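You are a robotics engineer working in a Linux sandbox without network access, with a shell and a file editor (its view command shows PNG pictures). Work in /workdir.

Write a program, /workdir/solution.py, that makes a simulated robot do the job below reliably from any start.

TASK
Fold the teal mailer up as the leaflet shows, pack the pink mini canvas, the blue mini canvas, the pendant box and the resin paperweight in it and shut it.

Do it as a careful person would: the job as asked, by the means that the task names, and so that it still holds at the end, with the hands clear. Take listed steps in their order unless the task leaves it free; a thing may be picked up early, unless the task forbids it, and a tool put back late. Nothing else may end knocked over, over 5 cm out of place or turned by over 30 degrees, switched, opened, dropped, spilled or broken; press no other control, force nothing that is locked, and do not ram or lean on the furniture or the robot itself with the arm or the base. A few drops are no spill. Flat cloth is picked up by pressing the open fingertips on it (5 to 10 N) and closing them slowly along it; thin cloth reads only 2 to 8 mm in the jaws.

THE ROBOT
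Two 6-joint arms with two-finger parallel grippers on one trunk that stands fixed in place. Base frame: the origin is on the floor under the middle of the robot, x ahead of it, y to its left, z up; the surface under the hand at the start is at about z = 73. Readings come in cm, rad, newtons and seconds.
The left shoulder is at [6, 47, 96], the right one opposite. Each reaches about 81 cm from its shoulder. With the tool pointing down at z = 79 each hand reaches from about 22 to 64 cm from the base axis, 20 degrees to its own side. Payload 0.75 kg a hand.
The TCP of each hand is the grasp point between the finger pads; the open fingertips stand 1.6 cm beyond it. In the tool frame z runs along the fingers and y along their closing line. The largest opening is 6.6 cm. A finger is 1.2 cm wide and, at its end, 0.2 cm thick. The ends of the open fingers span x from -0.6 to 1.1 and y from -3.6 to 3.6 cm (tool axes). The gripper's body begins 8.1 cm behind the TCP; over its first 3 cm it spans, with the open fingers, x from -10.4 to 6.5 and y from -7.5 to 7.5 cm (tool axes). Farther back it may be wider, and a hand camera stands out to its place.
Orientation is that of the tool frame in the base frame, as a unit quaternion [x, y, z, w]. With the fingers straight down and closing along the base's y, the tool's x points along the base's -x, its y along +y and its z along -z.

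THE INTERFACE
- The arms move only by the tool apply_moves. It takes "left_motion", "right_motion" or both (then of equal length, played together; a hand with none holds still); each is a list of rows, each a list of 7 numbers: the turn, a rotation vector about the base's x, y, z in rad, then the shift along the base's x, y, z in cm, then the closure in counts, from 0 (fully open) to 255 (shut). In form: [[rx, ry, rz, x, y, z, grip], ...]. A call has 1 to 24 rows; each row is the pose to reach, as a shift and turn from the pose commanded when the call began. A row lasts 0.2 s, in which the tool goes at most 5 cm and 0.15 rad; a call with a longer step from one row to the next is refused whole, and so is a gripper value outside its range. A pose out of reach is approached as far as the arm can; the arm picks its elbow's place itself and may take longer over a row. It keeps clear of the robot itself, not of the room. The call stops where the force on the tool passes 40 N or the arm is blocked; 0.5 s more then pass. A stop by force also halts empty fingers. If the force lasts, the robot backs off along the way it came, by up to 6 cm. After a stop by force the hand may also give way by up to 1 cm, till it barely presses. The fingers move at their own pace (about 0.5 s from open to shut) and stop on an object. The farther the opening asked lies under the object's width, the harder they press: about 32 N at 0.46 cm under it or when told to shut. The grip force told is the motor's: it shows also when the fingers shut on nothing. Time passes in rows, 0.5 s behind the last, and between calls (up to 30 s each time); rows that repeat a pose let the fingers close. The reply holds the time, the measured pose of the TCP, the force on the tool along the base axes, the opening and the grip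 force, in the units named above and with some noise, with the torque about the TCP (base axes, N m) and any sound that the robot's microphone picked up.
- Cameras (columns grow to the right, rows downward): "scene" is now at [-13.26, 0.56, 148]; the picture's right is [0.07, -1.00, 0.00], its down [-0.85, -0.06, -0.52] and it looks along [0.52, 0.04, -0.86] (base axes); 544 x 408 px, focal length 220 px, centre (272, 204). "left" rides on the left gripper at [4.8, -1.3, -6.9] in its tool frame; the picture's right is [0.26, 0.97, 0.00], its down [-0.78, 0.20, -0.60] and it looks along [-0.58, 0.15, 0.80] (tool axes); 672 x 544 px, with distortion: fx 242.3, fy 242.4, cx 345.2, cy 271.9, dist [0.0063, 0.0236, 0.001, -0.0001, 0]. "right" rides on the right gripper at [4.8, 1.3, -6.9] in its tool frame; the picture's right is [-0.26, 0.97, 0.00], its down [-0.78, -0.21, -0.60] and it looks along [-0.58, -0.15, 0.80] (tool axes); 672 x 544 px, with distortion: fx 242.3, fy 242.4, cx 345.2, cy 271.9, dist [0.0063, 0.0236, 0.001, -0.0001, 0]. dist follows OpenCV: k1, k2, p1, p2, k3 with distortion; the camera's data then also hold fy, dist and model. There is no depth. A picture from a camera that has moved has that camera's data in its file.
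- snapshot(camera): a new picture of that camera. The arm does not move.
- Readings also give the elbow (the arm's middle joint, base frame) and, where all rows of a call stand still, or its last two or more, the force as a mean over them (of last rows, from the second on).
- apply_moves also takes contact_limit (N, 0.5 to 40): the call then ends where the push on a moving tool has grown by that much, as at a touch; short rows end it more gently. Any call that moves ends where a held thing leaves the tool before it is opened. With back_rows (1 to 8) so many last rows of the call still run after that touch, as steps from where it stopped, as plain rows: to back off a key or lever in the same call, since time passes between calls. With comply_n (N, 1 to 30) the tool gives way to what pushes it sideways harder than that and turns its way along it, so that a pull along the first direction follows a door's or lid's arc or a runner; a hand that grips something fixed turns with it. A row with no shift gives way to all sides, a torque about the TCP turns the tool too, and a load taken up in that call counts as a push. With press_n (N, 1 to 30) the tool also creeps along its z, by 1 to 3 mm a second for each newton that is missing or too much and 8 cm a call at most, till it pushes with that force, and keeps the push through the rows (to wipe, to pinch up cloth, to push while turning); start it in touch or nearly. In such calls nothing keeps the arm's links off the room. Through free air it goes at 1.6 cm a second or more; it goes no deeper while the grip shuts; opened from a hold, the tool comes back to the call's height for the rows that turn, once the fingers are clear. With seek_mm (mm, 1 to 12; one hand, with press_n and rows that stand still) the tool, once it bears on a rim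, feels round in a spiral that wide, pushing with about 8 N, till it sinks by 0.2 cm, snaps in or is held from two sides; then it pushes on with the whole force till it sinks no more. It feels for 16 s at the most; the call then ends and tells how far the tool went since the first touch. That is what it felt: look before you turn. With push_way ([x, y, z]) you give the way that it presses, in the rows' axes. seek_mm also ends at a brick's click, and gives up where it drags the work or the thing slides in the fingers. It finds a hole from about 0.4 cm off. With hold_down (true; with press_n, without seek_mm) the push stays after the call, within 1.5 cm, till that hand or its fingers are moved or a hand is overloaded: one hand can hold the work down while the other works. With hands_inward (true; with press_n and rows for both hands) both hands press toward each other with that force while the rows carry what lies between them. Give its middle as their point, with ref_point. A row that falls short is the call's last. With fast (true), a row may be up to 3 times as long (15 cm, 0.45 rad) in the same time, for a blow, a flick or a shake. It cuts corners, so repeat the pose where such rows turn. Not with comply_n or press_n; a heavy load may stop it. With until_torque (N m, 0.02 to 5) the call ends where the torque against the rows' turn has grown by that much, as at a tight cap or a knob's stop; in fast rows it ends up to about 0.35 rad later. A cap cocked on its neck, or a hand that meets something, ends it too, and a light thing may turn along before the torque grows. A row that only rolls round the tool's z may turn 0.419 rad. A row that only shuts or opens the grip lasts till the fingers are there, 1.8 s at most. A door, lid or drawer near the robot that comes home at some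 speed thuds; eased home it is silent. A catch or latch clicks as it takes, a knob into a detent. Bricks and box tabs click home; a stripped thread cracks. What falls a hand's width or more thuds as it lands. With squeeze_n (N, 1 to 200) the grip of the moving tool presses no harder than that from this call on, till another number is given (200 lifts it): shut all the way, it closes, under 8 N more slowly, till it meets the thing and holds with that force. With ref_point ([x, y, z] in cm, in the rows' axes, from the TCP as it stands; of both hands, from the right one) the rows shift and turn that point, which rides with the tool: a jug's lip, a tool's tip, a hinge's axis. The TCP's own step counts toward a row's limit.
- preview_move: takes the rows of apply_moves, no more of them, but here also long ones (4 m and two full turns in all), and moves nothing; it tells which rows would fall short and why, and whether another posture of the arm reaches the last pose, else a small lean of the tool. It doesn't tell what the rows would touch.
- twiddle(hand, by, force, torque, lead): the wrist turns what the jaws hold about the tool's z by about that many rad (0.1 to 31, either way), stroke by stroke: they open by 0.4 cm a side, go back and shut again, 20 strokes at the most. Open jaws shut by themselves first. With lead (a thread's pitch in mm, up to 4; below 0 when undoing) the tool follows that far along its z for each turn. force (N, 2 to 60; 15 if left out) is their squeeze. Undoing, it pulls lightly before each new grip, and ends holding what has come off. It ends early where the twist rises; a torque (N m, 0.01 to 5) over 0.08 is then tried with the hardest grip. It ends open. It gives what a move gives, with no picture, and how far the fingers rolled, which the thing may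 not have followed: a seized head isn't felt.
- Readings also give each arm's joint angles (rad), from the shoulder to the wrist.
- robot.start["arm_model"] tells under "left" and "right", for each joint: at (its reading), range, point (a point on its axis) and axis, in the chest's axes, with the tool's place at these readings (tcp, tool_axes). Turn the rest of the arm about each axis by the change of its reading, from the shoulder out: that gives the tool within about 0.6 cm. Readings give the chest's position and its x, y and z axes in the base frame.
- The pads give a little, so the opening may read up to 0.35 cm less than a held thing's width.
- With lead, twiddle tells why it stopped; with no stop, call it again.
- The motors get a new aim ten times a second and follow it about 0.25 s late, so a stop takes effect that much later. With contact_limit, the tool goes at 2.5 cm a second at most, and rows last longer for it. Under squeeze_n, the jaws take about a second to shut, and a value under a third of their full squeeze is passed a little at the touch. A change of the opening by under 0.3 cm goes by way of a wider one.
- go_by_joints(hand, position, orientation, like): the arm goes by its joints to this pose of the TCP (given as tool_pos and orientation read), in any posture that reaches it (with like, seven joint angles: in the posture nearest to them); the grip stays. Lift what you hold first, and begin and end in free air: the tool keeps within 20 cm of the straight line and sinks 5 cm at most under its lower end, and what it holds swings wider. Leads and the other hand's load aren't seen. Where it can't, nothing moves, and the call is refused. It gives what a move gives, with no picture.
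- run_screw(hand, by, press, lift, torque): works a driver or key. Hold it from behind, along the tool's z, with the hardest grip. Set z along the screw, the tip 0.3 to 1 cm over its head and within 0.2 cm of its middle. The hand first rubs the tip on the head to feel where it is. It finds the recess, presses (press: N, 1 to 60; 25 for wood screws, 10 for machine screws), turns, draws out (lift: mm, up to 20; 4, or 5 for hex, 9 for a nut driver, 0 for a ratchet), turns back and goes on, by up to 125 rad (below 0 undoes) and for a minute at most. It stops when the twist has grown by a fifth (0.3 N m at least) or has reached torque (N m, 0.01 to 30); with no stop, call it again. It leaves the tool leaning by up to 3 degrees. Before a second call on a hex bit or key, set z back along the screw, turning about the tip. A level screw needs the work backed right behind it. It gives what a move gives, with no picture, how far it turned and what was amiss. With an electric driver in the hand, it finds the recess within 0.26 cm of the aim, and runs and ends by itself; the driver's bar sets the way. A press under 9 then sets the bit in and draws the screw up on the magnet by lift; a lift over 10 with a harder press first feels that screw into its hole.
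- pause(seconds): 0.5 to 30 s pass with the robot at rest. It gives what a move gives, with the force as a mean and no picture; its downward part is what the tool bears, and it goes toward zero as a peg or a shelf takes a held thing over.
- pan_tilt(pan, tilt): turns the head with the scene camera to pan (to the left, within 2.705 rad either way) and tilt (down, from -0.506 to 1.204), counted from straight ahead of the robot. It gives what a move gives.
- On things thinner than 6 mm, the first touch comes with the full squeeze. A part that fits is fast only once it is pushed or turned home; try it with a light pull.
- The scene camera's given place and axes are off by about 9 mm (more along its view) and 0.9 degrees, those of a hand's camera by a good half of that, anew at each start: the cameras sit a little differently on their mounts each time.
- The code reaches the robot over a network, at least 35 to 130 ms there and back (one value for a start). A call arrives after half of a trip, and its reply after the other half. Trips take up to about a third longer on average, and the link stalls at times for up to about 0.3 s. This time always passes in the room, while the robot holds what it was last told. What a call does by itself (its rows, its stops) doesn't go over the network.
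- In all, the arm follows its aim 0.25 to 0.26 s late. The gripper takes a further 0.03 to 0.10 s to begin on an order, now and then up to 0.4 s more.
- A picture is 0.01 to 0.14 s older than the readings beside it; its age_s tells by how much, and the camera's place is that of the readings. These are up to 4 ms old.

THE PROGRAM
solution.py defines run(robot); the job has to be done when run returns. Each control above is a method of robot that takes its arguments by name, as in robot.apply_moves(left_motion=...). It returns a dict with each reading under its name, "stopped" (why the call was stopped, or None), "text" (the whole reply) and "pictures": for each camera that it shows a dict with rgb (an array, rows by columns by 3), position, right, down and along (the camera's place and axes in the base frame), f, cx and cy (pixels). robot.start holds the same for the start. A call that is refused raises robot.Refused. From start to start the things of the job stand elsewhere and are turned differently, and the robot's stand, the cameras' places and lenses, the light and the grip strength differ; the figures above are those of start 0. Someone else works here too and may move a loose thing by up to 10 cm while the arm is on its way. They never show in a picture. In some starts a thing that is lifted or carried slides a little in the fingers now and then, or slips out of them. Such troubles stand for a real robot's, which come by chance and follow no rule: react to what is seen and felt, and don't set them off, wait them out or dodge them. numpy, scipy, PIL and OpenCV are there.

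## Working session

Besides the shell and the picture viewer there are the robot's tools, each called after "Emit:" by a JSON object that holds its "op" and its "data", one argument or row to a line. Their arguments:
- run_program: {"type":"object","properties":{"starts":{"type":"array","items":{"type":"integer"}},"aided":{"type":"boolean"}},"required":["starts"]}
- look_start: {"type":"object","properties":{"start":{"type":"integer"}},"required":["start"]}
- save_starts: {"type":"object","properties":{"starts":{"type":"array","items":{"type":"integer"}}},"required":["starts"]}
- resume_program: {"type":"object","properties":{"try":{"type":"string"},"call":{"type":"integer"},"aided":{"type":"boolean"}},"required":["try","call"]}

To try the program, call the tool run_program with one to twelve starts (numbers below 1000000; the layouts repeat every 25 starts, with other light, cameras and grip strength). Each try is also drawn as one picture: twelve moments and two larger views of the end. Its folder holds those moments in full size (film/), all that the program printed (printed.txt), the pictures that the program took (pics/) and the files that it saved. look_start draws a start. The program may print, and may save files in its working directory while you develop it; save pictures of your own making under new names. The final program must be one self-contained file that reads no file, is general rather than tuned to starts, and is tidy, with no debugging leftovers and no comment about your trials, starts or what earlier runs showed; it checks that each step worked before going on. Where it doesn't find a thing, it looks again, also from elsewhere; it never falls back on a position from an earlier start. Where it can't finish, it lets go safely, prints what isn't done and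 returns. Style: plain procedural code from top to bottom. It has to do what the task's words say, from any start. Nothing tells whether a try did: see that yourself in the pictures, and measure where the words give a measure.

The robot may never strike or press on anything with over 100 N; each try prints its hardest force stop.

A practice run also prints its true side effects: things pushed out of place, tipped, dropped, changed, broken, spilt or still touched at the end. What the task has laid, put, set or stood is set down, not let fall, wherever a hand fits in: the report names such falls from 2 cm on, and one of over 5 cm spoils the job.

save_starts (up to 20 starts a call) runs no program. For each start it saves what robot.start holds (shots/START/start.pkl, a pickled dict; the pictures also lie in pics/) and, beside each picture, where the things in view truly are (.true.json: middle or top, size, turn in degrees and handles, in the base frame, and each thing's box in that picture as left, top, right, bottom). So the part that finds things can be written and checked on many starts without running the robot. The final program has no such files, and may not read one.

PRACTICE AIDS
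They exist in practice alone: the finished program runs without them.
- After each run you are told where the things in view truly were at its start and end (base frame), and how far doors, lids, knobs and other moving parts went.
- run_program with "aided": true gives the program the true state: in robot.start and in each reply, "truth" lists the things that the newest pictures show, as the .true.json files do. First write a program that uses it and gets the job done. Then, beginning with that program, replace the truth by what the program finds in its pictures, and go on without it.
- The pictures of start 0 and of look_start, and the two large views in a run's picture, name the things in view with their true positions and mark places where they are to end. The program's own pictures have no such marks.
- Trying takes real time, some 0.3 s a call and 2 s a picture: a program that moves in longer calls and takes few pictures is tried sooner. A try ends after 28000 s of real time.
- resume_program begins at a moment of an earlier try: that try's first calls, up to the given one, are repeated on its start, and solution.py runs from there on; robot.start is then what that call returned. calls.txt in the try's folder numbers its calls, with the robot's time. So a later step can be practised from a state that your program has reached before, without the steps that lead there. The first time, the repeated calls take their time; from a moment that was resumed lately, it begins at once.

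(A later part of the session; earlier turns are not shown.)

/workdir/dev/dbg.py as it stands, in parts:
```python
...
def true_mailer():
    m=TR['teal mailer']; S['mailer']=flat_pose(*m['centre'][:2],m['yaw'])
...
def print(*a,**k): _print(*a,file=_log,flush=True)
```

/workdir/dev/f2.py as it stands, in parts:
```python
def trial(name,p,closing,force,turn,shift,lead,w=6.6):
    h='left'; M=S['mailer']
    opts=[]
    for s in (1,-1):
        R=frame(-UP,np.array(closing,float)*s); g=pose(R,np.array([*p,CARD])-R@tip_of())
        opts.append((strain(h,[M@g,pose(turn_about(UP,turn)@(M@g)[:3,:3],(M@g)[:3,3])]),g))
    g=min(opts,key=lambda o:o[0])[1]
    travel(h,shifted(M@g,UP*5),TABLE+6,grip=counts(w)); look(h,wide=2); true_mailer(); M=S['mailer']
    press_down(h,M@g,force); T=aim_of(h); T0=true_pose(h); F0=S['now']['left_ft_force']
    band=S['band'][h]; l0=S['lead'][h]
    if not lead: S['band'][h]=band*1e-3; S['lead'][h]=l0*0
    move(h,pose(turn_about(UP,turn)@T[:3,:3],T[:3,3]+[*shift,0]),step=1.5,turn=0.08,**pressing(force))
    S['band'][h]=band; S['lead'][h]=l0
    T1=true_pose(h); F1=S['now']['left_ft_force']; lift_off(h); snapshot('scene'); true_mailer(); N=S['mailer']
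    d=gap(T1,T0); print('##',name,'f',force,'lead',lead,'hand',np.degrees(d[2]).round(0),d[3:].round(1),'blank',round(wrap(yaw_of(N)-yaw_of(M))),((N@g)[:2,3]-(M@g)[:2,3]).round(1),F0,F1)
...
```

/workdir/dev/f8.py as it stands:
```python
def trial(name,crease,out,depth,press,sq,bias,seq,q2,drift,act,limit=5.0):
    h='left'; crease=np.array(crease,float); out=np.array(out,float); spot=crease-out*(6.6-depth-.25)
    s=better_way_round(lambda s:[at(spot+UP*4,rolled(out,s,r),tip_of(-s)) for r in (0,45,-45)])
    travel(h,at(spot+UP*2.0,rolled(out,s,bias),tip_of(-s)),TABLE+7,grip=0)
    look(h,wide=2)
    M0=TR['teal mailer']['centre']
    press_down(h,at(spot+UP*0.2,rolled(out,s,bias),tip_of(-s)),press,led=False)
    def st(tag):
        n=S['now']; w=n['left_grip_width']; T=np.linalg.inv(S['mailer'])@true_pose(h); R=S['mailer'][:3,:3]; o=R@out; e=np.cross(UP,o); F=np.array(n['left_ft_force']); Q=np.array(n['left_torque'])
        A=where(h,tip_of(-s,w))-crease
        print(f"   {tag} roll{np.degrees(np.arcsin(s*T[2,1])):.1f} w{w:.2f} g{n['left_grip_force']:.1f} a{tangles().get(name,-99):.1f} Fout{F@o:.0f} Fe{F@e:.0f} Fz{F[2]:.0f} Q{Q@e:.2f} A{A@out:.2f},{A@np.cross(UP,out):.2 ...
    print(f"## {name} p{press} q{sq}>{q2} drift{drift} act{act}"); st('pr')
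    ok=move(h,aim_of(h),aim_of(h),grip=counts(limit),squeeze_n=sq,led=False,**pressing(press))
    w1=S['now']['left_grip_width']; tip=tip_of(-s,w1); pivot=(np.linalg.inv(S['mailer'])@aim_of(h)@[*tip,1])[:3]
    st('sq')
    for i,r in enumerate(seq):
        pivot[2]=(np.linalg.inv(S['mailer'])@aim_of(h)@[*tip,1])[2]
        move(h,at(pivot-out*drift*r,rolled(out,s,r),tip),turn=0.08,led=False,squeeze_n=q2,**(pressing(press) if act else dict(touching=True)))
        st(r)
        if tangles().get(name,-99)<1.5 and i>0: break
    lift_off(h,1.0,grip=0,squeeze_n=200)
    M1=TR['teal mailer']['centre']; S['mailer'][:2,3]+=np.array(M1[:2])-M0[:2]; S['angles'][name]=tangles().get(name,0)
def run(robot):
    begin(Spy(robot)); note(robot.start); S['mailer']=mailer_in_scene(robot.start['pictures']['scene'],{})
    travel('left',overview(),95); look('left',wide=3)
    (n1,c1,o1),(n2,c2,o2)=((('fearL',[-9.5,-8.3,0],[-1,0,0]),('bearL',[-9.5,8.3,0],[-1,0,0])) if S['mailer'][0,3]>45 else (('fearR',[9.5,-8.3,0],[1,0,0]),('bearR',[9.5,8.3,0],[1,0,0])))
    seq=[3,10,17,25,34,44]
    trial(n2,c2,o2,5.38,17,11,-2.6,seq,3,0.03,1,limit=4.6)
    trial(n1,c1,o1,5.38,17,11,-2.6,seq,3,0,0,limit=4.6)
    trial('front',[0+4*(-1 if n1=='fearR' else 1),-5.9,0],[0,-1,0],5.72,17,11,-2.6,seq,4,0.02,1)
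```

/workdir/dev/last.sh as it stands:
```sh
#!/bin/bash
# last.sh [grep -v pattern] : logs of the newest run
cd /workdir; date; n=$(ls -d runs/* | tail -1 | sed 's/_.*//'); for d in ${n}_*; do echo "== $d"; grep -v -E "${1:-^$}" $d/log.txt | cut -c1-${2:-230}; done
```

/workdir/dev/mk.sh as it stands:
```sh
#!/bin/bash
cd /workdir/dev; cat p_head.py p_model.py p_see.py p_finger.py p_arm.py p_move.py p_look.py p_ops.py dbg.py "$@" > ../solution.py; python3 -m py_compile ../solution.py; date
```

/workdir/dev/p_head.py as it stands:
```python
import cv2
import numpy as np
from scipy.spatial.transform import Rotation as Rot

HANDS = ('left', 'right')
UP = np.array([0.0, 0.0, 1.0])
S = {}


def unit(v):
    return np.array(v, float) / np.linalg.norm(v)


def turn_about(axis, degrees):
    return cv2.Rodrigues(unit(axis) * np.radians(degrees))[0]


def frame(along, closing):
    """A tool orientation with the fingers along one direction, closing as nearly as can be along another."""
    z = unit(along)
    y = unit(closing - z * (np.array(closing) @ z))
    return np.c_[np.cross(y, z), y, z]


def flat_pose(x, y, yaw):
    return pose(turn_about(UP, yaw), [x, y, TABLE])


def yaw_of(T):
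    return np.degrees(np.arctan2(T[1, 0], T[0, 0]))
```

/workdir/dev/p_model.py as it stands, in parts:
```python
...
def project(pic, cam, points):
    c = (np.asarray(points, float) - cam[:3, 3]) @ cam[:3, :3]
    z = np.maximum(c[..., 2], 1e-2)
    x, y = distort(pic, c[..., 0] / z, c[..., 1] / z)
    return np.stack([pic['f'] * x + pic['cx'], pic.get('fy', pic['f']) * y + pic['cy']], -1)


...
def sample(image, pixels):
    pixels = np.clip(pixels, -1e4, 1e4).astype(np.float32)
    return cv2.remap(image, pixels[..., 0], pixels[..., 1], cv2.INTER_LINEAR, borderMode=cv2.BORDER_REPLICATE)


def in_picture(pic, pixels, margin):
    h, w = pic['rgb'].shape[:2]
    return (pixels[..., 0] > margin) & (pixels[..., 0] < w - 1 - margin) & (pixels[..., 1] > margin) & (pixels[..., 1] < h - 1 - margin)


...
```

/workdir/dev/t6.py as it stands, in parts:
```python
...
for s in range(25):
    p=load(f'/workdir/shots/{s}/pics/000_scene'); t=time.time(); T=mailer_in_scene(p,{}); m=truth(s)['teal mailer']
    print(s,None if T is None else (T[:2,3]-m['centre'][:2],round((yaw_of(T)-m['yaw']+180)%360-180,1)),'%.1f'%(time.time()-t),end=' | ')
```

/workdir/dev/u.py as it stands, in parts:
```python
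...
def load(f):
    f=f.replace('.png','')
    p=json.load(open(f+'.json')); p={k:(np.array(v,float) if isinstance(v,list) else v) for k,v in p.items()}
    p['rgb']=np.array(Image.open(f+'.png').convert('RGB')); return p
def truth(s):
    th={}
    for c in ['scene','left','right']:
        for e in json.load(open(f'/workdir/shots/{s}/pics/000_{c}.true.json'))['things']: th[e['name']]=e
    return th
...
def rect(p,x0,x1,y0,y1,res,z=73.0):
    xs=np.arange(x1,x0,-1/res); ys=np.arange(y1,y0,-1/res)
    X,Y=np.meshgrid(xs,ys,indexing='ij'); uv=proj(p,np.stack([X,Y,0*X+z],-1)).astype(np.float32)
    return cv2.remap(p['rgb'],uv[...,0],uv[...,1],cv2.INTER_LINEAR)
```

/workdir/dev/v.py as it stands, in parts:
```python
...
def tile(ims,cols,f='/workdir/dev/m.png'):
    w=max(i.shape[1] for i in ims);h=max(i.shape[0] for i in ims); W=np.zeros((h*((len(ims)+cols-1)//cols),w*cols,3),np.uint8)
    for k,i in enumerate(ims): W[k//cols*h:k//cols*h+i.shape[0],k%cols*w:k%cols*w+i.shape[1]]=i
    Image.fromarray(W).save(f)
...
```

```bash
cd /workdir; dev/last.sh ' look' 300
```

```text
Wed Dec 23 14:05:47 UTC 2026
== runs/025_start12
  STOP stopped in row 4 (left hand): the force on the tool passed its limit at 40 N (the readings are from after the 
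## bearL p17 q11>3 drift0.03 act1
   pr roll-3.0 w6.60 g0.0 a0.0 Fout-1 Fe2 Fz7 Q-0.29 A-1.06,-0.01,0.13 M[0. 0.]
  STOP stopped in row 2 (left hand): the force on the tool passed its limit at 40 N (the readings are from after the 
   sq roll-4.1 w5.97 g0.2 a-0.0 Fout0 Fe0 Fz-1 Q0.32 A-1.29,0.04,0.28 M[ 1.1 -0.3]
   3 roll3.0 w4.72 g0.0 a0.0 Fout10 Fe-2 Fz4 Q0.26 A-0.41,0.16,0.14 M[ 1.1 -0.3]
   10 roll9.7 w4.42 g0.0 a0.0 Fout18 Fe-4 Fz26 Q0.61 A-0.61,0.23,0.05 M[ 1.4 -0.4]
  STOP stopped in row 1 (left hand): the force on the tool passed its limit at 46 N (the readings are from after the 
## fearL p17 q11>3 drift0 act0
   pr roll-3.1 w6.60 g0.2 a0.1 Fout11 Fe-9 Fz23 Q-0.95 A-1.12,0.21,0.16 M[0.1 0. ]
   sq roll-3.0 w6.40 g9.4 a-0.0 Fout9 Fe-8 Fz16 Q-0.21 A-1.01,0.28,0.17 M[ 0.  -0.1]
   3 roll1.6 w6.37 g2.5 a5.6 Fout10 Fe-8 Fz12 Q0.56 A-1.14,0.43,0.13 M[ 0.1 -0.2]
   10 roll8.6 w6.34 g1.5 a13.9 Fout10 Fe-7 Fz12 Q0.53 A-1.13,0.43,0.16 M[ 0.1 -0.2]
   17 roll16.1 w6.01 g4.1 a21.6 Fout11 Fe-7 Fz12 Q0.49 A-0.97,0.47,0.15 M[ 0.1 -0.2]
   25 roll24.3 w4.85 g0.0 a8.6 Fout8 Fe-5 Fz10 Q-0.06 A-0.48,0.43,0.20 M[ 0.  -0.2]
   34 roll33.2 w4.55 g0.0 a8.6 Fout11 Fe-6 Fz8 Q0.39 A-0.33,0.40,0.15 M[-0.1 -0.2]
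   44 roll43.3 w4.52 g0.1 a8.6 Fout16 Fe-8 Fz8 Q0.38 A-0.30,0.42,0.20 M[-0.1 -0.2]
## front p17 q11>4 drift0.02 act1
   pr roll-2.2 w6.60 g0.1 a0.2 Fout-9 Fe-16 Fz20 Q0.83 A-0.50,0.60,0.27 M[ 0.2 -0.1]
   sq roll-2.2 w6.20 g9.0 a0.5 Fout-4 Fe-9 Fz18 Q0.59 A-0.29,0.84,0.28 M[ 0.4 -0.3]
   3 roll3.1 w6.17 g1.2 a1.4 Fout3 Fe5 Fz21 Q1.08 A-0.28,0.93,0.30 M[ 0.4 -0.3]
   10 roll10.5 w4.88 g0.9 a1.3 Fout1 Fe6 Fz19 Q0.71 A-0.03,1.17,0.33 M[ 0.6 -0.6]
== runs/025_start14
## bearR p17 q11>3 drift0.03 act1
   pr roll-1.7 w6.60 g0.1 a0.1 Fout-19 Fe-2 Fz23 Q1.19 A-0.54,0.13,0.16 M[ 0.2 -0.1]
   sq roll-1.5 w6.24 g9.0 a0.4 Fout-9 Fe-0 Fz19 Q0.98 A-0.29,0.15,0.16 M[ 0.5 -0.2]
   3 roll3.6 w6.30 g4.4 a0.4 Fout2 Fe1 Fz22 Q1.41 A-0.05,0.07,0.17 M[ 0.7 -0.3]
   10 roll11.0 w6.20 g2.5 a0.4 Fout2 Fe-0 Fz21 Q1.32 A-0.04,-0.05,0.18 M[ 0.7 -0.3]
## fearR p17 q11>3 drift0 act0
   pr roll-1.8 w6.60 g0.0 a0.1 Fout-12 Fe1 Fz23 Q1.36 A-0.55,-0.03,0.20 M[ 0.2 -0.2]
   sq roll-1.8 w6.30 g9.1 a0.2 Fout-10 Fe2 Fz19 Q0.95 A-0.31,-0.03,0.23 M[ 0.3 -0.3]
   3 roll3.2 w6.34 g4.1 a0.2 Fout3 Fe-2 Fz20 Q1.37 A-0.15,-0.11,0.22 M[ 0.4 -0.4]
   10 roll10.6 w6.30 g2.4 a0.2 Fout2 Fe-2 Fz19 Q1.32 A0.04,-0.22,0.30 M[ 0.4 -0.6]
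## front p17 q11>4 drift0.02 act1
   pr roll-2.6 w6.50 g0.0 a0.0 Fout-5 Fe-15 Fz20 Q-0.80 A-0.55,0.10,0.26 M[0. 0.]
   sq roll-2.6 w5.51 g8.7 a0.0 Fout0 Fe-12 Fz22 Q-0.10 A0.32,0.19,0.22 M[ 0.  -0.1]
   3 roll2.8 w5.51 g5.3 a5.3 Fout3 Fe-0 Fz22 Q1.01 A0.25,0.44,0.16 M[ 0.3 -0.2]
   10 roll9.8 w5.28 g0.0 a0.1 Fout1 Fe-3 Fz22 Q0.52 A0.28,0.54,0.13 M[ 0.5 -0.3]
```

```bash
cd /workdir/dev; cat > t8.py <<'E'
from v import *
ims=[]
for s in range(25):
    p=load(f'/workdir/shots/{s}/pics/000_scene')
    im=rect(p,5,105,-50,130,2.0).copy()
    for y in (50,75,100): cv2.line(im,(int((130-y)*2),0),(int((130-y)*2),8),(255,0,0),1)
    cv2.circle(im,(int((130-47)*2),int((105-6)*2)),120,(255,255,0),1)
    cv2.putText(im,str(s),(3,14),0,0.5,(255,0,255),2); ims.append(im)
tile(ims,4)
E
python3 t8.py
```

```text
(no output)
```

View /workdir/dev/m.png

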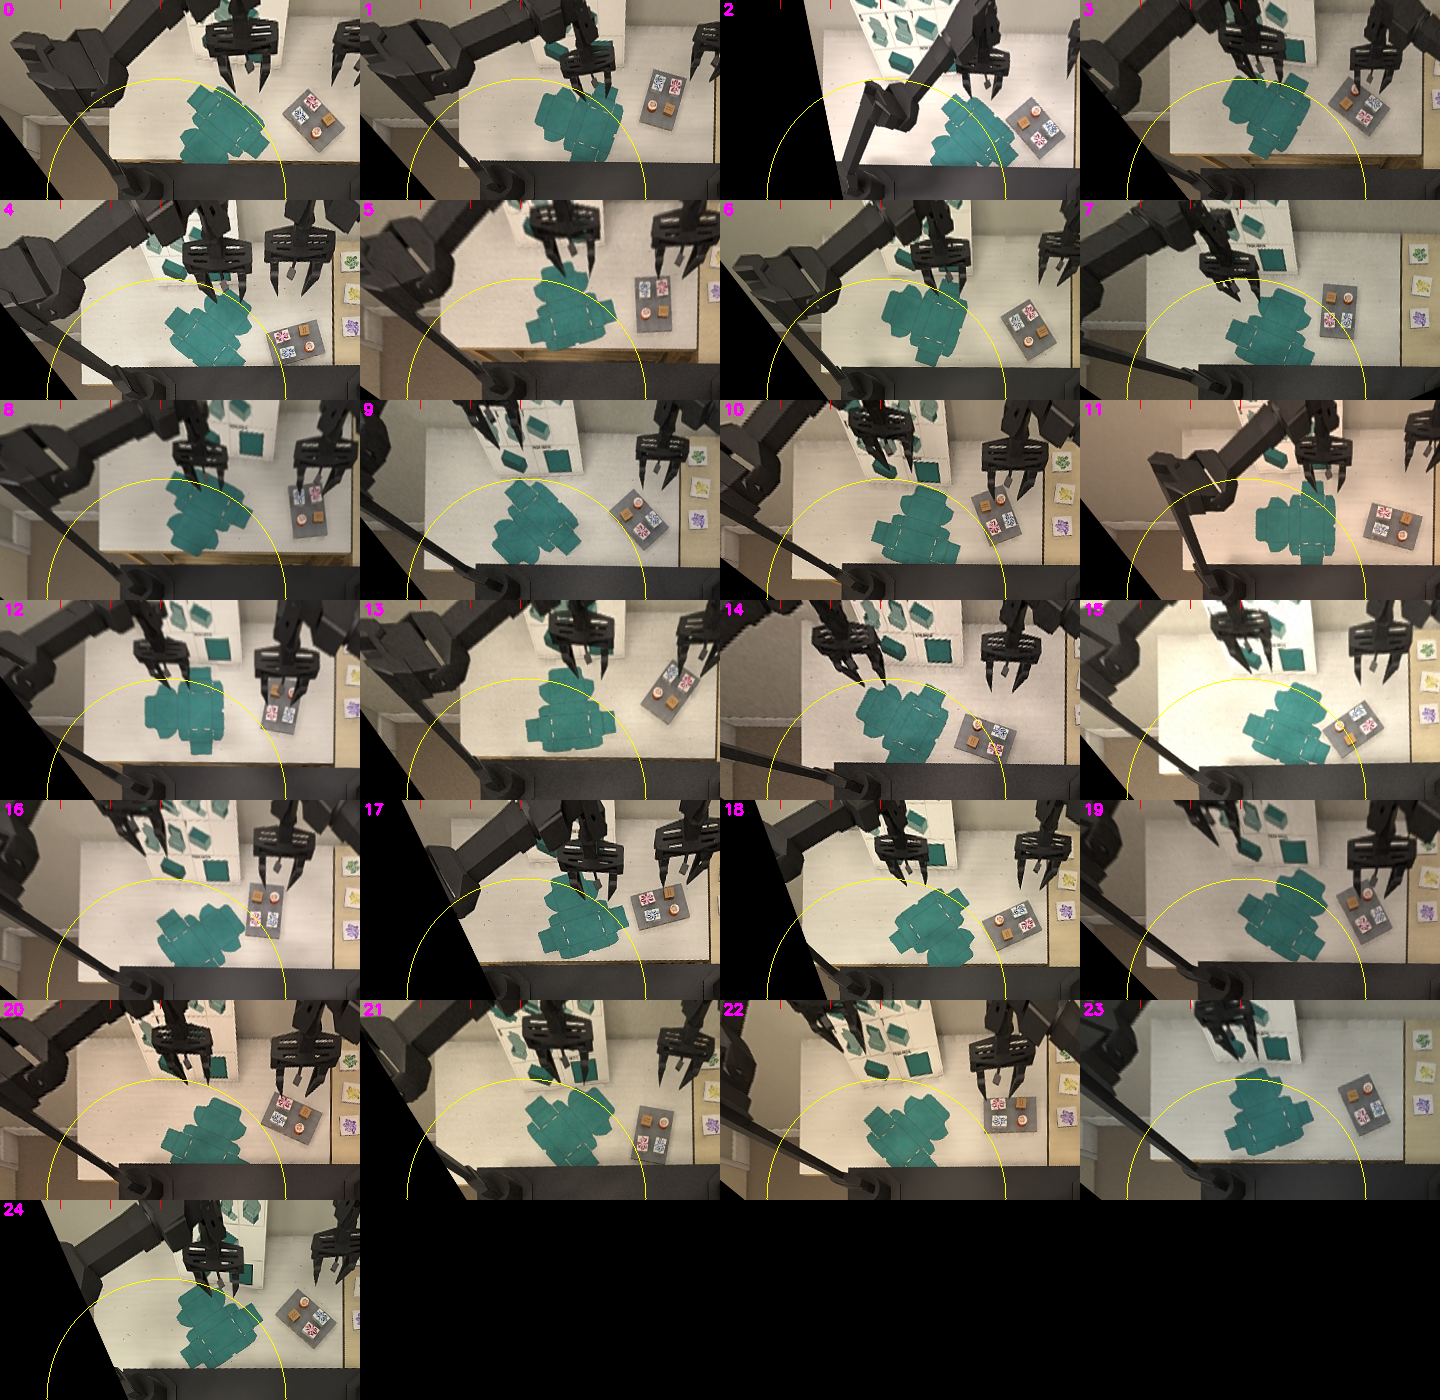

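```bash
cd /workdir/dev; cat > t9.py <<'E'
from v import *
import glob
best=[]
for f in glob.glob('/workdir/runs/0[12]*/look*.pkl'):
    d=pickle.load(open(f,'rb'))
    if not d['ok']: continue
    for sx in (1,-1):
        P=np.array([[sx*22,-5,0.28],[sx*22,5,0.28],[sx*22,0,.28]]); uv=project(d['pic'],d['cam'],P)
        if in_picture(d['pic'],uv,25).all() and ((P-d['cam'][:3,3])@d['cam'][:3,2]>2).all():
            best.append((np.linalg.norm(d['cam'][:3,3]-P[2]),f,sx))
best.sort(); ims=[]
for dist,f,sx in best[:40:7]:
    d=pickle.load(open(f,'rb')); print(round(dist,1),f,sx)
    X,Y=np.meshgrid(np.arange(-7,7,1/50),np.arange(24,14,-1/50)); uv=project(d['pic'],d['cam'],np.stack([sx*Y,X,0*X+.28],-1))
    im=sample(d['pic']['rgb'],uv).copy()
    for x in range(-7,7): im[:8,int((x+7)*50)]=(255,0,0)
    for y in (21.75,22.0,22.25,22.5): im[int((24-y)*50),::6]=(255,0,0)
    ims.append(im)
tile(ims,2)
E
python3 t9.py
```

```text
17.0 /workdir/runs/016_start3/look008.pkl 1
20.5 /workdir/runs/017_start20/look014.pkl -1
24.8 /workdir/runs/021_start3/look001.pkl 1
25.1 /workdir/runs/021_start3/look004.pkl 1
25.4 /workdir/runs/019_start20/look001.pkl -1
25.6 /workdir/runs/020_start14/look005.pkl 1
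```

View /workdir/dev/m.png

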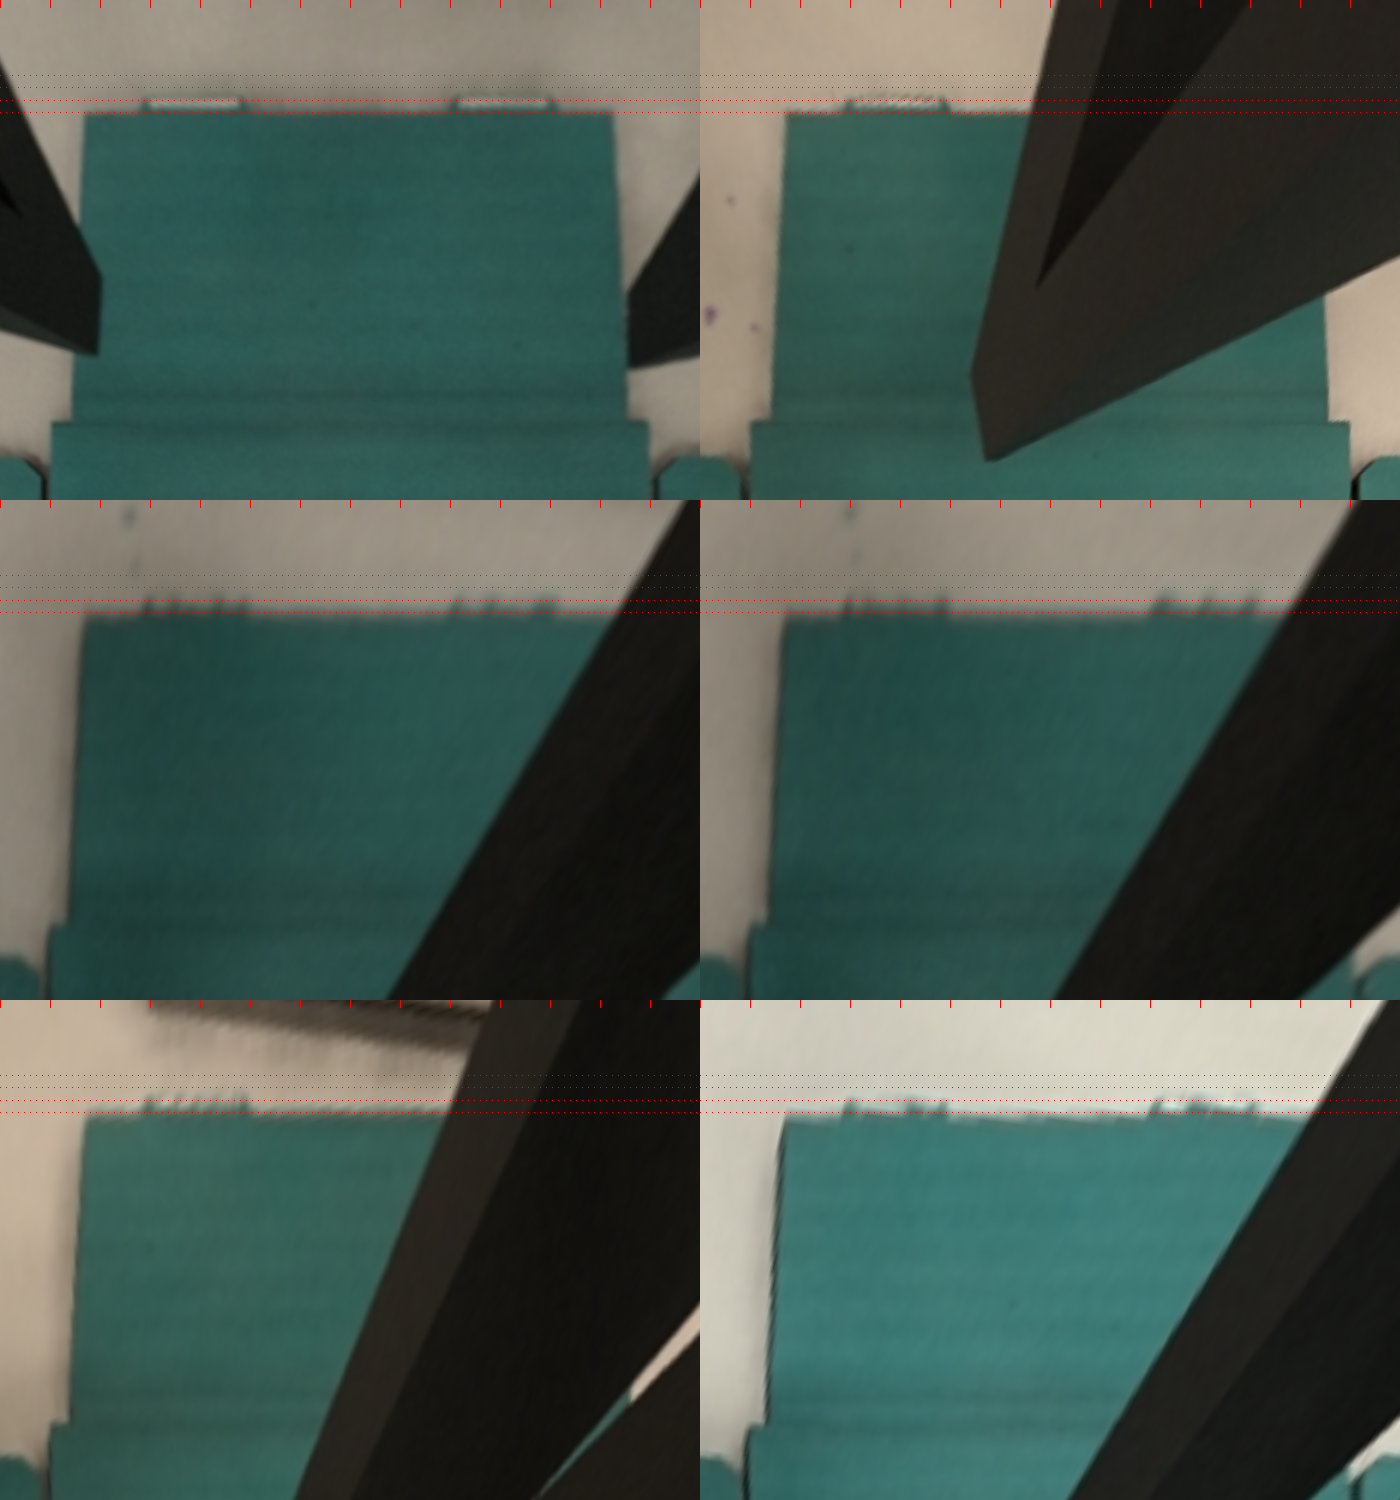

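```bash
cd /workdir
cd dev; python3 - <<'E'
s=open('f8.py').read()
s=s.replace("pivot-out*drift*r,","pivot-out*drift*(r+2.6),").replace("turn=0.08,led=False,squeeze_n=q2","turn=0.06,led=False,squeeze_n=q2")
s=s[:s.index("    seq=[3")]+"""    seq=[3,10,17,25,34,44]
    trial('front',[0+4*(-1 if n1=='fearR' else 1),-5.9,0],[0,-1,0],5.72,13,11,-2.6,seq,11,0.09,1)
    trial(n2,c2,o2,5.38,13,11,-2.6,seq,11,0.09,1,limit=4.6)
    sx=np.sign(c2[0]); trial('wing'+n2[-1],[8.67*sx,18.7,0],o2,4.88,13,11,-2.6,seq,11,0.09,1,limit=4.2)
"""
s=s.replace("S['mailer'][:2,3]+=np.array(M1[:2])-M0[:2];","true_mailer();").replace("TABLE+7,grip=0","TABLE+9,grip=0")
open('f8.py','w').write(s)
E
./mk.sh f8.py
```

```text
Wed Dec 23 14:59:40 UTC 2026
```

Emit:
{"op": "run_program", "data": {
  "starts": [12,14],
  "aided": true
}}

```text
start 12: the program ran to its end; ended at 78 s after 43 calls; force stops 0; side effects: none; picture: runs/026_start12/film.png
truly, at the start (base frame, cm): teal mailer middle [50.0, 30.6, 73.1], turned 2.0 degrees; pink mini canvas middle [47.3, -5.0, 74.9], turned -96.0 degrees; teal mailer inside top [50.0, 31.0, 73.3], turned 2.0 degrees; blue mini canvas middle [46.3, -13.1, 74.9], turned -103.0 degrees; pendant box middle [58.1, -6.9, 75.0], turned -106.0 degrees; resin paperweight middle [57.2, -15.0, 75.0], turned -100.0 degrees; teal mailer left outer wall middle [37.2, 30.3, 73.1], turned to -0.0 degrees (shut 90.0, open 0.0); teal mailer left wall top middle [34.0, 30.2, 73.1], turned to 0.0 degrees (shut 90.0, open 0.0); teal mailer left front ear middle [38.1, 21.6, 73.1], turned to -0.0 degrees (shut 90.0, open 0.0); teal mailer left inner wall middle [30.8, 30.1, 73.1], turned to 0.0 degrees (shut 90.0, open 0.0); teal mailer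 left back ear middle [37.6, 39.0, 73.1], turned to 0.0 degrees (shut 90.0, open 0.0); teal mailer front wall middle [50.2, 21.9, 73.1], turned to 0.0 degrees (shut 90.0, open 0.0); teal mailer back wall middle [49.7, 39.4, 73.1], turned to -0.0 degrees (shut 90.0, open 0.0); teal mailer left lid wing middle [38.7, 47.9, 73.1], turned to 0.0 degrees (shut 90.0, open 0.0); teal mailer lid middle [49.5, 48.1, 73.1], turned to -0.0 degrees (shut 90.0, open 0.0); teal mailer right outer wall middle [62.7, 31.0, 73.1], turned to -0.0 degrees (shut 90.0, open 0.0)
truly, at the end (base frame, cm): teal mailer middle [53.4, 29.7, 73.2], turned -12.0 degrees; pink mini canvas middle [47.3, -5.0, 74.9], turned -96.0 degrees; teal mailer inside top [53.5, 30.0, 73.3], turned -12.0 degrees; blue mini canvas middle [46.3, -13.1, 74.9], turned -103.0 degrees; pendant box middle [58.1, -6.9, 75.0], turned -106.0 degrees; resin paperweight middle [57.2, -15.0, 75.0], turned -100.0 degrees; teal mailer left lid wing middle [46.6, 49.1, 73.8], turned to 17.3 degrees (shut 90.0, open 0.0); teal mailer lid middle [57.0, 46.7, 73.1], turned to 0.1 degrees (shut 90.0, open 0.0); teal mailer left back ear middle [43.5, 40.6, 74.1], turned to 20.5 degrees (shut 90.0, open 0.0); teal mailer tuck flap middle [58.8, 54.8, 73.2], turned to 0.5 degrees (shut 90.0, open 0.0); teal mailer back wall middle [55.3, 38.3, 73.2], turned to -0.1 degrees (shut 90.0, open 0.0); teal mailer left outer wall middle [41.0, 32.3, 73.2], turned to 0.1 degrees (shut 90.0, open 0.0); teal mailer right lid wing middle [67.7, 44.6, 73.2], turned to 0.3 degrees (shut 90.0, open 0.0); teal mailer left wall top middle [37.8, 33.0, 73.2], turned to -0.0 degrees (shut 90.0, open 0.0); teal mailer left inner wall middle [34.7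, 33.6, 73.2], turned to -0.0 degrees (shut 90.0, open 0.0); teal mailer right back ear middle [67.1, 35.6, 73.2], turned to 0.3 degrees (shut 90.0, open 0.0)
truly, parts that move: teal mailer left outer wall turns from 90 (shut) to 0 (open) degrees: -0 at the start, -0 to 0.6 on the way, 0.1 at the end; teal mailer left wall top turns from 90 (shut) to 0 (open) degrees: 0 at the start, 0 to 0 on the way, -0 at the end; teal mailer left front ear turns from 90 (shut) to 0 (open) degrees: -0 at the start, -0 to -0 on the way, 0 at the end; teal mailer left inner wall turns from 90 (shut) to 0 (open) degrees: 0 at the start, 0 to 0 on the way, -0 at the end; teal mailer left back ear turns from 90 (shut) to 0 (open) degrees: 0 at the start, 0 to 49.1 on the way, 20.5 at the end; teal mailer front wall turns from 90 (shut) to 0 (open) degrees: 0 at the start, 0 to 6 on the way, 0.3 at the end; teal mailer back wall turns from 90 (shut) to 0 (open) degrees: -0 at the start, -0.1 to 0.1 on the way, -0.1 at the end; teal mailer left lid wing turns from 90 (shut) to 0 (open) degrees: 0 at the start, 0 to 40.8 on the way, 17.3 at the end

start 14: the program ran to its end; ended at 71 s after 44 calls; force stops 0; side effects: mailer lid is still touched; picture: runs/026_start14/film.png
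truly, at the start (base frame, cm): teal mailer middle [38.6, 31.0, 73.1], turned -27.0 degrees; pink mini canvas middle [28.1, -7.0, 74.9], turned -15.0 degrees; teal mailer inside top [38.8, 31.3, 73.3], turned -27.0 degrees; blue mini canvas middle [36.0, -9.1, 74.9], turned -22.0 degrees; pendant box middle [31.6, 3.4, 75.0], turned -25.0 degrees; resin paperweight middle [39.5, 1.3, 75.0], turned -19.0 degrees; order board middle [33.8, -2.6, 73.5], turned -19.0 degrees; teal mailer left outer wall middle [27.3, 36.8, 73.1], turned to -0.0 degrees (shut 90.0, open 0.0); teal mailer back wall middle [42.6, 38.8, 73.1], turned to -0.0 degrees (shut 90.0, open 0.0); teal mailer front wall middle [34.6, 23.2, 73.1], turned to 0.0 degrees (shut 90.0, open 0.0); teal mailer left wall top middle [24.4, 38.3, 73.1], turned to -0.0 degrees (shut 90.0, open 0.0); teal mailer left back ear middle [31.8, 44.2, 73.1], turned to 0.0 degrees (shut 90.0, open 0.0); teal mailer left front ear middle [23.9, 28.8, 73.1], turned to -0.0 degrees (shut 90.0, open 0.0); teal mailer left inner wall middle [21.6, 39.7, 73.1], turned to 0.0 degrees (shut 90.0, open 0.0); teal mailer right outer wall middle [50.0, 25.2, 73.1], turned to -0.0 degrees (shut 90.0, open 0.0); teal mailer lid middle [46.6, 46.5, 73.1], turned to -0.0 degrees (shut 90.0, open 0.0)
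truly, at the end (base frame, cm): teal mailer middle [35.3, 35.7, 73.2], turned -19.0 degrees; pink mini canvas middle [28.1, -7.0, 74.9], turned -15.0 degrees; teal mailer inside top [35.4, 36.1, 73.3], turned -19.0 degrees; blue mini canvas middle [36.0, -9.1, 74.9], turned -22.0 degrees; pendant box middle [31.6, 3.4, 75.0], turned -25.0 degrees; resin paperweight middle [39.5, 1.3, 75.0], turned -19.0 degrees; teal mailer right lid wing middle [51.2, 48.7, 73.9], turned to 20.5 degrees (shut 90.0, open 0.0); teal mailer lid middle [41.0, 52.2, 73.1], turned to 0.0 degrees (shut 90.0, open 0.0); teal mailer tuck flap middle [43.8, 60.0, 73.2], turned to 0.4 degrees (shut 90.0, open 0.0); teal mailer right back ear middle [49.5, 39.9, 73.7], turned to 13.1 degrees (shut 90.0, open 0.0); teal mailer back wall middle [38.2, 44.0, 73.2], turned to -0.0 degrees (shut 90.0, open 0.0); teal mailer left lid wing middle [30.9, 55.9, 73.2], turned to 0.2 degrees (shut 90.0, open 0.0); teal mailer right outer wall middle [47.3, 31.5, 73.2], turned to 0.2 degrees (shut 90.0, open 0.0); teal mailer right wall top middle [50.3, 30.4, 73.2], turned to -0.0 degrees (shut 90.0, open 0.0); teal mailer right inner wall middle [53.3, 29.4, 73.2], turned to -0.0 degrees (shut 90.0, open 0.0); teal mailer left back ear middle [26.7, 47.9, 73.2], turned to 0.2 degrees (shut 90.0, open 0.0)
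truly, parts that move: teal mailer left outer wall turns from 90 (shut) to 0 (open) degrees: -0 at the start, -0 to 0.1 on the way, 0 at the end; teal mailer back wall turns from 90 (shut) to 0 (open) degrees: -0 at the start, -0.1 to -0 on the way, -0 at the end; teal mailer front wall turns from 90 (shut) to 0 (open) degrees: 0 at the start, 0 to 13.3 on the way, 0.1 at the end; teal mailer left wall top turns from 90 (shut) to 0 (open) degrees: -0 at the start, -0 to -0 on the way, -0 at the end; teal mailer left back ear turns from 90 (shut) to 0 (open) degrees: 0 at the start, 0 to 0.2 on the way, 0.2 at the end; teal mailer left front ear turns from 90 (shut) to 0 (open) degrees: -0 at the start, -0 to 0.1 on the way, 0.1 at the end; teal mailer left inner wall turns from 90 (shut) to 0 (open) degrees: 0 at the start, 0 to 0 on the way, -0 at the end; teal mailer right outer wall turns from 90 (shut) to 0 (open) degrees: -0 at the start, -0 to 0.2 on the way, 0.2 at the end
```

```bash
cd /workdir; dev/last.sh ' look' 300
```

```text
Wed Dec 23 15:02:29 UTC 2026
== runs/026_start12
## front p13 q11>11 drift0.09 act1
   pr roll-2.1 w6.60 g0.2 a0.1 Fout-8 Fe-13 Fz18 Q0.77 A-0.39,0.41,0.17 M[ 0.2 -0.1]
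   sq roll-2.0 w6.14 g9.2 a0.3 Fout-2 Fe-4 Fz14 Q0.68 A-0.11,0.59,0.18 M[ 0.4 -0.3]
   3 roll3.2 w6.11 g9.2 a6.0 Fout5 Fe7 Fz18 Q1.03 A-0.14,0.67,0.20 M[ 0.4 -0.3]
   10 roll10.8 w4.95 g0.0 a0.0 Fout-4 Fe-11 Fz15 Q0.29 A-0.17,0.71,0.25 M[ 0.4 -0.3]
## bearL p13 q11>11 drift0.09 act1
   pr roll-2.8 w6.60 g0.1 a0.2 Fout1 Fe-0 Fz16 Q-0.42 A-0.82,-0.08,0.14 M[0. 0.]
   sq roll-2.8 w6.17 g9.7 a0.2 Fout3 Fe-1 Fz16 Q0.01 A-0.56,-0.06,0.12 M[-0.3  0. ]
   3 roll2.9 w6.14 g9.5 a6.9 Fout16 Fe-2 Fz21 Q0.78 A-0.82,-0.00,0.09 M[0.1 0. ]
   10 roll10.4 w6.07 g9.2 a15.3 Fout15 Fe-2 Fz17 Q0.64 A-1.26,0.05,0.08 M[0.5 0. ]
   17 roll17.5 w5.91 g9.0 a23.2 Fout16 Fe-2 Fz17 Q0.58 A-1.73,0.10,0.07 M[1.2 0.1]
   25 roll26.0 w5.54 g6.4 a31.1 Fout11 Fe-1 Fz16 Q-0.28 A-2.14,0.08,0.09 M[1.9 0.1]
   34 roll34.9 w5.08 g9.4 a38.0 Fout19 Fe-3 Fz17 Q0.31 A-2.83,0.14,0.14 M[3. 0.]
   44 roll46.0 w5.08 g9.4 a49.1 Fout27 Fe-5 Fz21 Q0.16 A-3.49,0.11,0.13 M[3.6 0. ]
## wingL p13 q11>11 drift0.09 act1
   pr roll-3.3 w6.60 g1.0 a0.5 Fout0 Fe0 Fz18 Q-0.52 A-1.58,-0.06,0.30 M[0. 0.]
   sq roll-3.3 w6.24 g8.6 a0.4 Fout1 Fe-0 Fz17 Q-0.51 A-1.31,-0.08,0.26 M[-0.2  0. ]
   3 roll2.5 w6.20 g9.6 a7.9 Fout16 Fe-0 Fz20 Q0.72 A-1.60,-0.06,0.23 M[0. 0.]
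   10 roll10.3 w6.14 g9.6 a18.1 Fout20 Fe-1 Fz18 Q0.66 A-1.83,-0.07,0.20 M[0.1 0. ]
   17 roll18.2 w6.01 g9.5 a28.4 Fout22 Fe-1 Fz21 Q0.09 A-2.06,-0.08,0.20 M[0.1 0. ]
   25 roll27.7 w5.87 g9.3 a40.8 Fout31 Fe-1 Fz20 Q0.08 A-2.19,-0.25,0.17 M[0.1 0. ]
   34 roll34.4 w4.32 g0.0 a17.3 Fout10 Fe0 Fz5 Q-0.02 A-3.46,-0.25,0.26 M[-0.3 -1. ]
   44 roll44.4 w4.03 g0.0 a17.3 Fout24 Fe-0 Fz17 Q0.26 A-4.36,-0.28,0.16 M[-0.3 -1.2]
== runs/026_start14
## front p13 q11>11 drift0.09 act1
   pr roll-2.8 w6.53 g0.0 a0.0 Fout-4 Fe-12 Fz15 Q-0.67 A-0.57,0.13,0.27 M[0. 0.]
   sq roll-2.4 w5.25 g6.8 a0.2 Fout-3 Fe-17 Fz24 Q0.61 A0.23,0.23,0.20 M[0.1 0.2]
   3 roll3.1 w5.25 g6.3 a5.9 Fout6 Fe2 Fz18 Q0.79 A0.14,0.36,0.21 M[0.4 0.1]
   10 roll10.6 w5.21 g6.5 a13.3 Fout9 Fe4 Fz18 Q0.68 A-0.11,0.50,0.24 M[0.7 0.2]
   17 roll17.5 w4.82 g0.1 a0.1 Fout5 Fe-3 Fz17 Q0.43 A-0.88,0.82,0.10 M[1.5 0.6]
## bearR p13 q11>11 drift0.09 act1
   pr roll-1.9 w6.60 g0.0 a0.1 Fout-18 Fe-4 Fz20 Q1.13 A-0.70,-0.01,0.15 M[0.1 0. ]
   sq roll-1.7 w6.04 g10.0 a0.5 Fout-3 Fe-1 Fz14 Q0.92 A-0.28,0.02,0.16 M[ 0.3 -0.1]
   3 roll4.0 w6.01 g9.0 a6.9 Fout8 Fe1 Fz16 Q1.05 A-0.24,-0.05,0.20 M[ 0.3 -0.1]
   10 roll12.2 w5.97 g8.9 a16.1 Fout14 Fe1 Fz14 Q0.87 A-0.27,-0.21,0.21 M[ 0.3 -0.1]
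   17 roll20.2 w5.84 g8.3 a25.1 Fout17 Fe-0 Fz13 Q0.61 A-0.26,-0.36,0.31 M[ 0.4 -0.2]
   25 roll28.2 w5.25 g9.5 a30.7 Fout11 Fe1 Fz13 Q0.49 A-0.57,-0.05,0.30 M[-0.2  0. ]
   34 roll37.2 w5.12 g9.1 a39.8 Fout4 Fe-3 Fz17 Q0.52 A-1.65,0.17,0.26 M[-0.9  1.4]
   44 roll47.1 w4.32 g0.0 a13.1 Fout12 Fe-1 Fz14 Q0.32 A-2.21,-0.05,0.14 M[-1.3  1.5]
## wingR p13 q11>11 drift0.09 act1
   pr roll-1.5 w6.60 g0.1 a0.4 Fout-3 Fe-2 Fz20 Q1.04 A-0.97,0.22,0.31 M[0. 0.]
   sq roll-1.6 w5.84 g9.1 a0.6 Fout-4 Fe-2 Fz17 Q0.88 A-0.69,0.29,0.32 M[0.3 0. ]
   3 roll3.2 w5.84 g9.8 a6.4 Fout7 Fe1 Fz16 Q1.07 A-0.69,0.21,0.31 M[0.3 0. ]
   10 roll11.0 w5.78 g9.2 a15.9 Fout12 Fe3 Fz14 Q0.90 A-0.70,0.08,0.31 M[0.3 0. ]
   17 roll18.9 w5.68 g9.3 a25.6 Fout15 Fe1 Fz14 Q0.61 A-0.69,-0.06,0.33 M[0.3 0. ]
   25 roll27.1 w5.25 g6.9 a33.7 Fout9 Fe-0 Fz12 Q0.06 A-1.23,0.16,0.35 M[0.  0.3]
   34 roll36.3 w4.59 g6.9 a39.5 Fout13 Fe-0 Fz12 Q0.31 A-1.65,0.19,0.27 M[-0.7  0.6]
   44 roll46.8 w4.55 g8.7 a50.0 Fout12 Fe-1 Fz21 Q0.39 A-2.45,0.18,0.25 M[-1.   1.1]
```

```bash
cd /workdir/dev; python3 - <<'E'
from u import *
for s in range(25):
    m=truth(s)['teal mailer']; c=np.array(m['centre'][:2]); y=np.radians(m['yaw']); R=np.array([[np.cos(y),-np.sin(y)],[np.sin(y),np.cos(y)]])
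    out=f"{s:2d} {c} {m['yaw']:5.0f} |"
    for n,p,o in (('front',(0,-5.9),(0,-1)),('inL',(-16.3,0),(-1,0)),('inR',(16.3,0),(1,0))):
        P=c+R@p; r=P-(6,47); out+=f" {n} x{P[0]:.0f} r{np.linalg.norm(r):.0f} dot{(R@o)@r/np.linalg.norm(r):.2f} |"
    b=truth(s).get('order board'); print(out, b and (np.round(b['centre'][:2]),b['yaw']))
E
```

```text
 0 [42.9 16.5]    51 | front x47 r54 dot1.00 | inL x33 r51 dot0.33 | inR x53 r50 dot0.31 | (array([ 44., -25.]), 134.0)
 1 [39.3 13.7]   -19 | front x37 r50 dot0.53 | inL x24 r33 dot-0.78 | inR x55 r62 dot0.94 | (array([ 53., -20.]), 75.0)
 2 [39.8  1.2]    47 | front x44 r63 dot0.99 | inL x29 r62 dot0.43 | inR x51 r56 dot0.10 | (array([ 42., -26.]), -48.0)
 3 [48.  30.6]   -29 | front x45 r45 dot-0.00 | inL x34 r29 dot-0.98 | inR x62 r61 dot1.00 | (array([ 53., -10.]), -37.0)
 4 [34.7 27.6]  -129 | front x30 r29 dot-0.99 | inL x45 r40 dot0.49 | inR x24 r37 dot0.36 | (array([ 33., -17.]), -165.0)
 5 [42.1 25.4]   -74 | front x36 r38 dot-0.60 | inL x38 r32 dot-0.45 | inR x47 r55 dot0.85 | (array([ 50., -14.]), 93.0)
 6 [44.5 20.7]   -18 | front x43 r49 dot0.39 | inL x29 r31 dot-0.91 | inR x60 r62 dot0.98 | (array([ 41., -24.]), 122.0)
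 7 [31.9 33.9]  -112 | front x26 r23 dot-0.99 | inL x38 r32 dot0.43 | inR x26 r34 dot0.54 | None
 8 [54.8 25.1]    64 | front x60 r59 dot1.00 | inL x48 r55 dot0.26 | inR x62 r56 dot0.32 | None
 9 [46.4 37. ]    45 | front x51 r47 dot0.89 | inL x35 r36 dot-0.14 | inR x58 r52 dot0.73 | (array([ 46., -11.]), -47.0)
10 [32.7 32.3]  -107 | front x27 r25 dot-0.97 | inL x37 r31 dot0.32 | inR x28 r37 dot0.60 | None
11 [41.8 14.4]    -1 | front x42 r53 dot0.72 | inL x26 r38 dot-0.53 | inR x58 r62 dot0.85 | (array([ 41., -26.]), 165.0)
12 [50.  30.6]     2 | front x50 r50 dot0.48 | inL x34 r32 dot-0.83 | inR x66 r62 dot0.96 | None
13 [39.2 25.2]   -83 | front x33 r35 dot-0.69 | inL x37 r32 dot-0.30 | inR x41 r52 dot0.81 | (array([ 56., -23.]), 55.0)
14 [38.6 31. ]   -27 | front x36 r37 dot0.15 | inL x24 r20 dot-1.00 | inR x53 r53 dot1.00 | (array([34., -3.]), -19.0)
15 [35.4 25.6]  -113 | front x30 r31 dot-0.96 | inL x42 r36 dot0.22 | inR x29 r43 dot0.57 | (array([40., -8.]), 34.0)
16 [30.8 34.1]  -142 | front x27 r23 dot-0.86 | inL x44 r38 dot0.74 | inR x18 r26 dot0.18 | (array([50., -2.]), -95.0)
17 [39.9 16.3]   -72 | front x34 r43 dot-0.39 | inL x35 r33 dot-0.72 | inR x45 r60 dot0.93 | (array([ 50., -22.]), -166.0)
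18 [46.7 24.7]   126 | front x51 r49 dot0.52 | inL x56 r62 dot0.95 | inR x37 r32 dot-0.79 | (array([ 44., -18.]), 25.0)
19 [38.8 29.2]  -122 | front x34 r31 dot-1.00 | inL x47 r42 dot0.45 | inR x30 r40 dot0.35 | None
20 [26.7 26.3]  -113 | front x21 r24 dot-0.89 | inL x33 r28 dot0.19 | inR x20 r38 dot0.71 | None
21 [37.3 27.9]  -140 | front x34 r31 dot-0.93 | inL x50 r45 dot0.63 | inR x25 r35 dot0.13 | (array([ 37., -16.]), -101.0)
22 [34.6 42.4]  -135 | front x30 r24 dot-0.72 | inL x46 r41 dot0.82 | inR x23 r23 dot-0.03 | None
23 [41.3 35.7]   -69 | front x36 r33 dot-0.70 | inL x35 r30 dot-0.23 | inR x47 r49 dot0.81 | None
24 [38.6 20.1]   -56 | front x34 r41 dot-0.15 | inL x29 r27 dot-0.90 | inR x48 r58 dot0.98 | (array([ 47., -22.]), -42.0)
```

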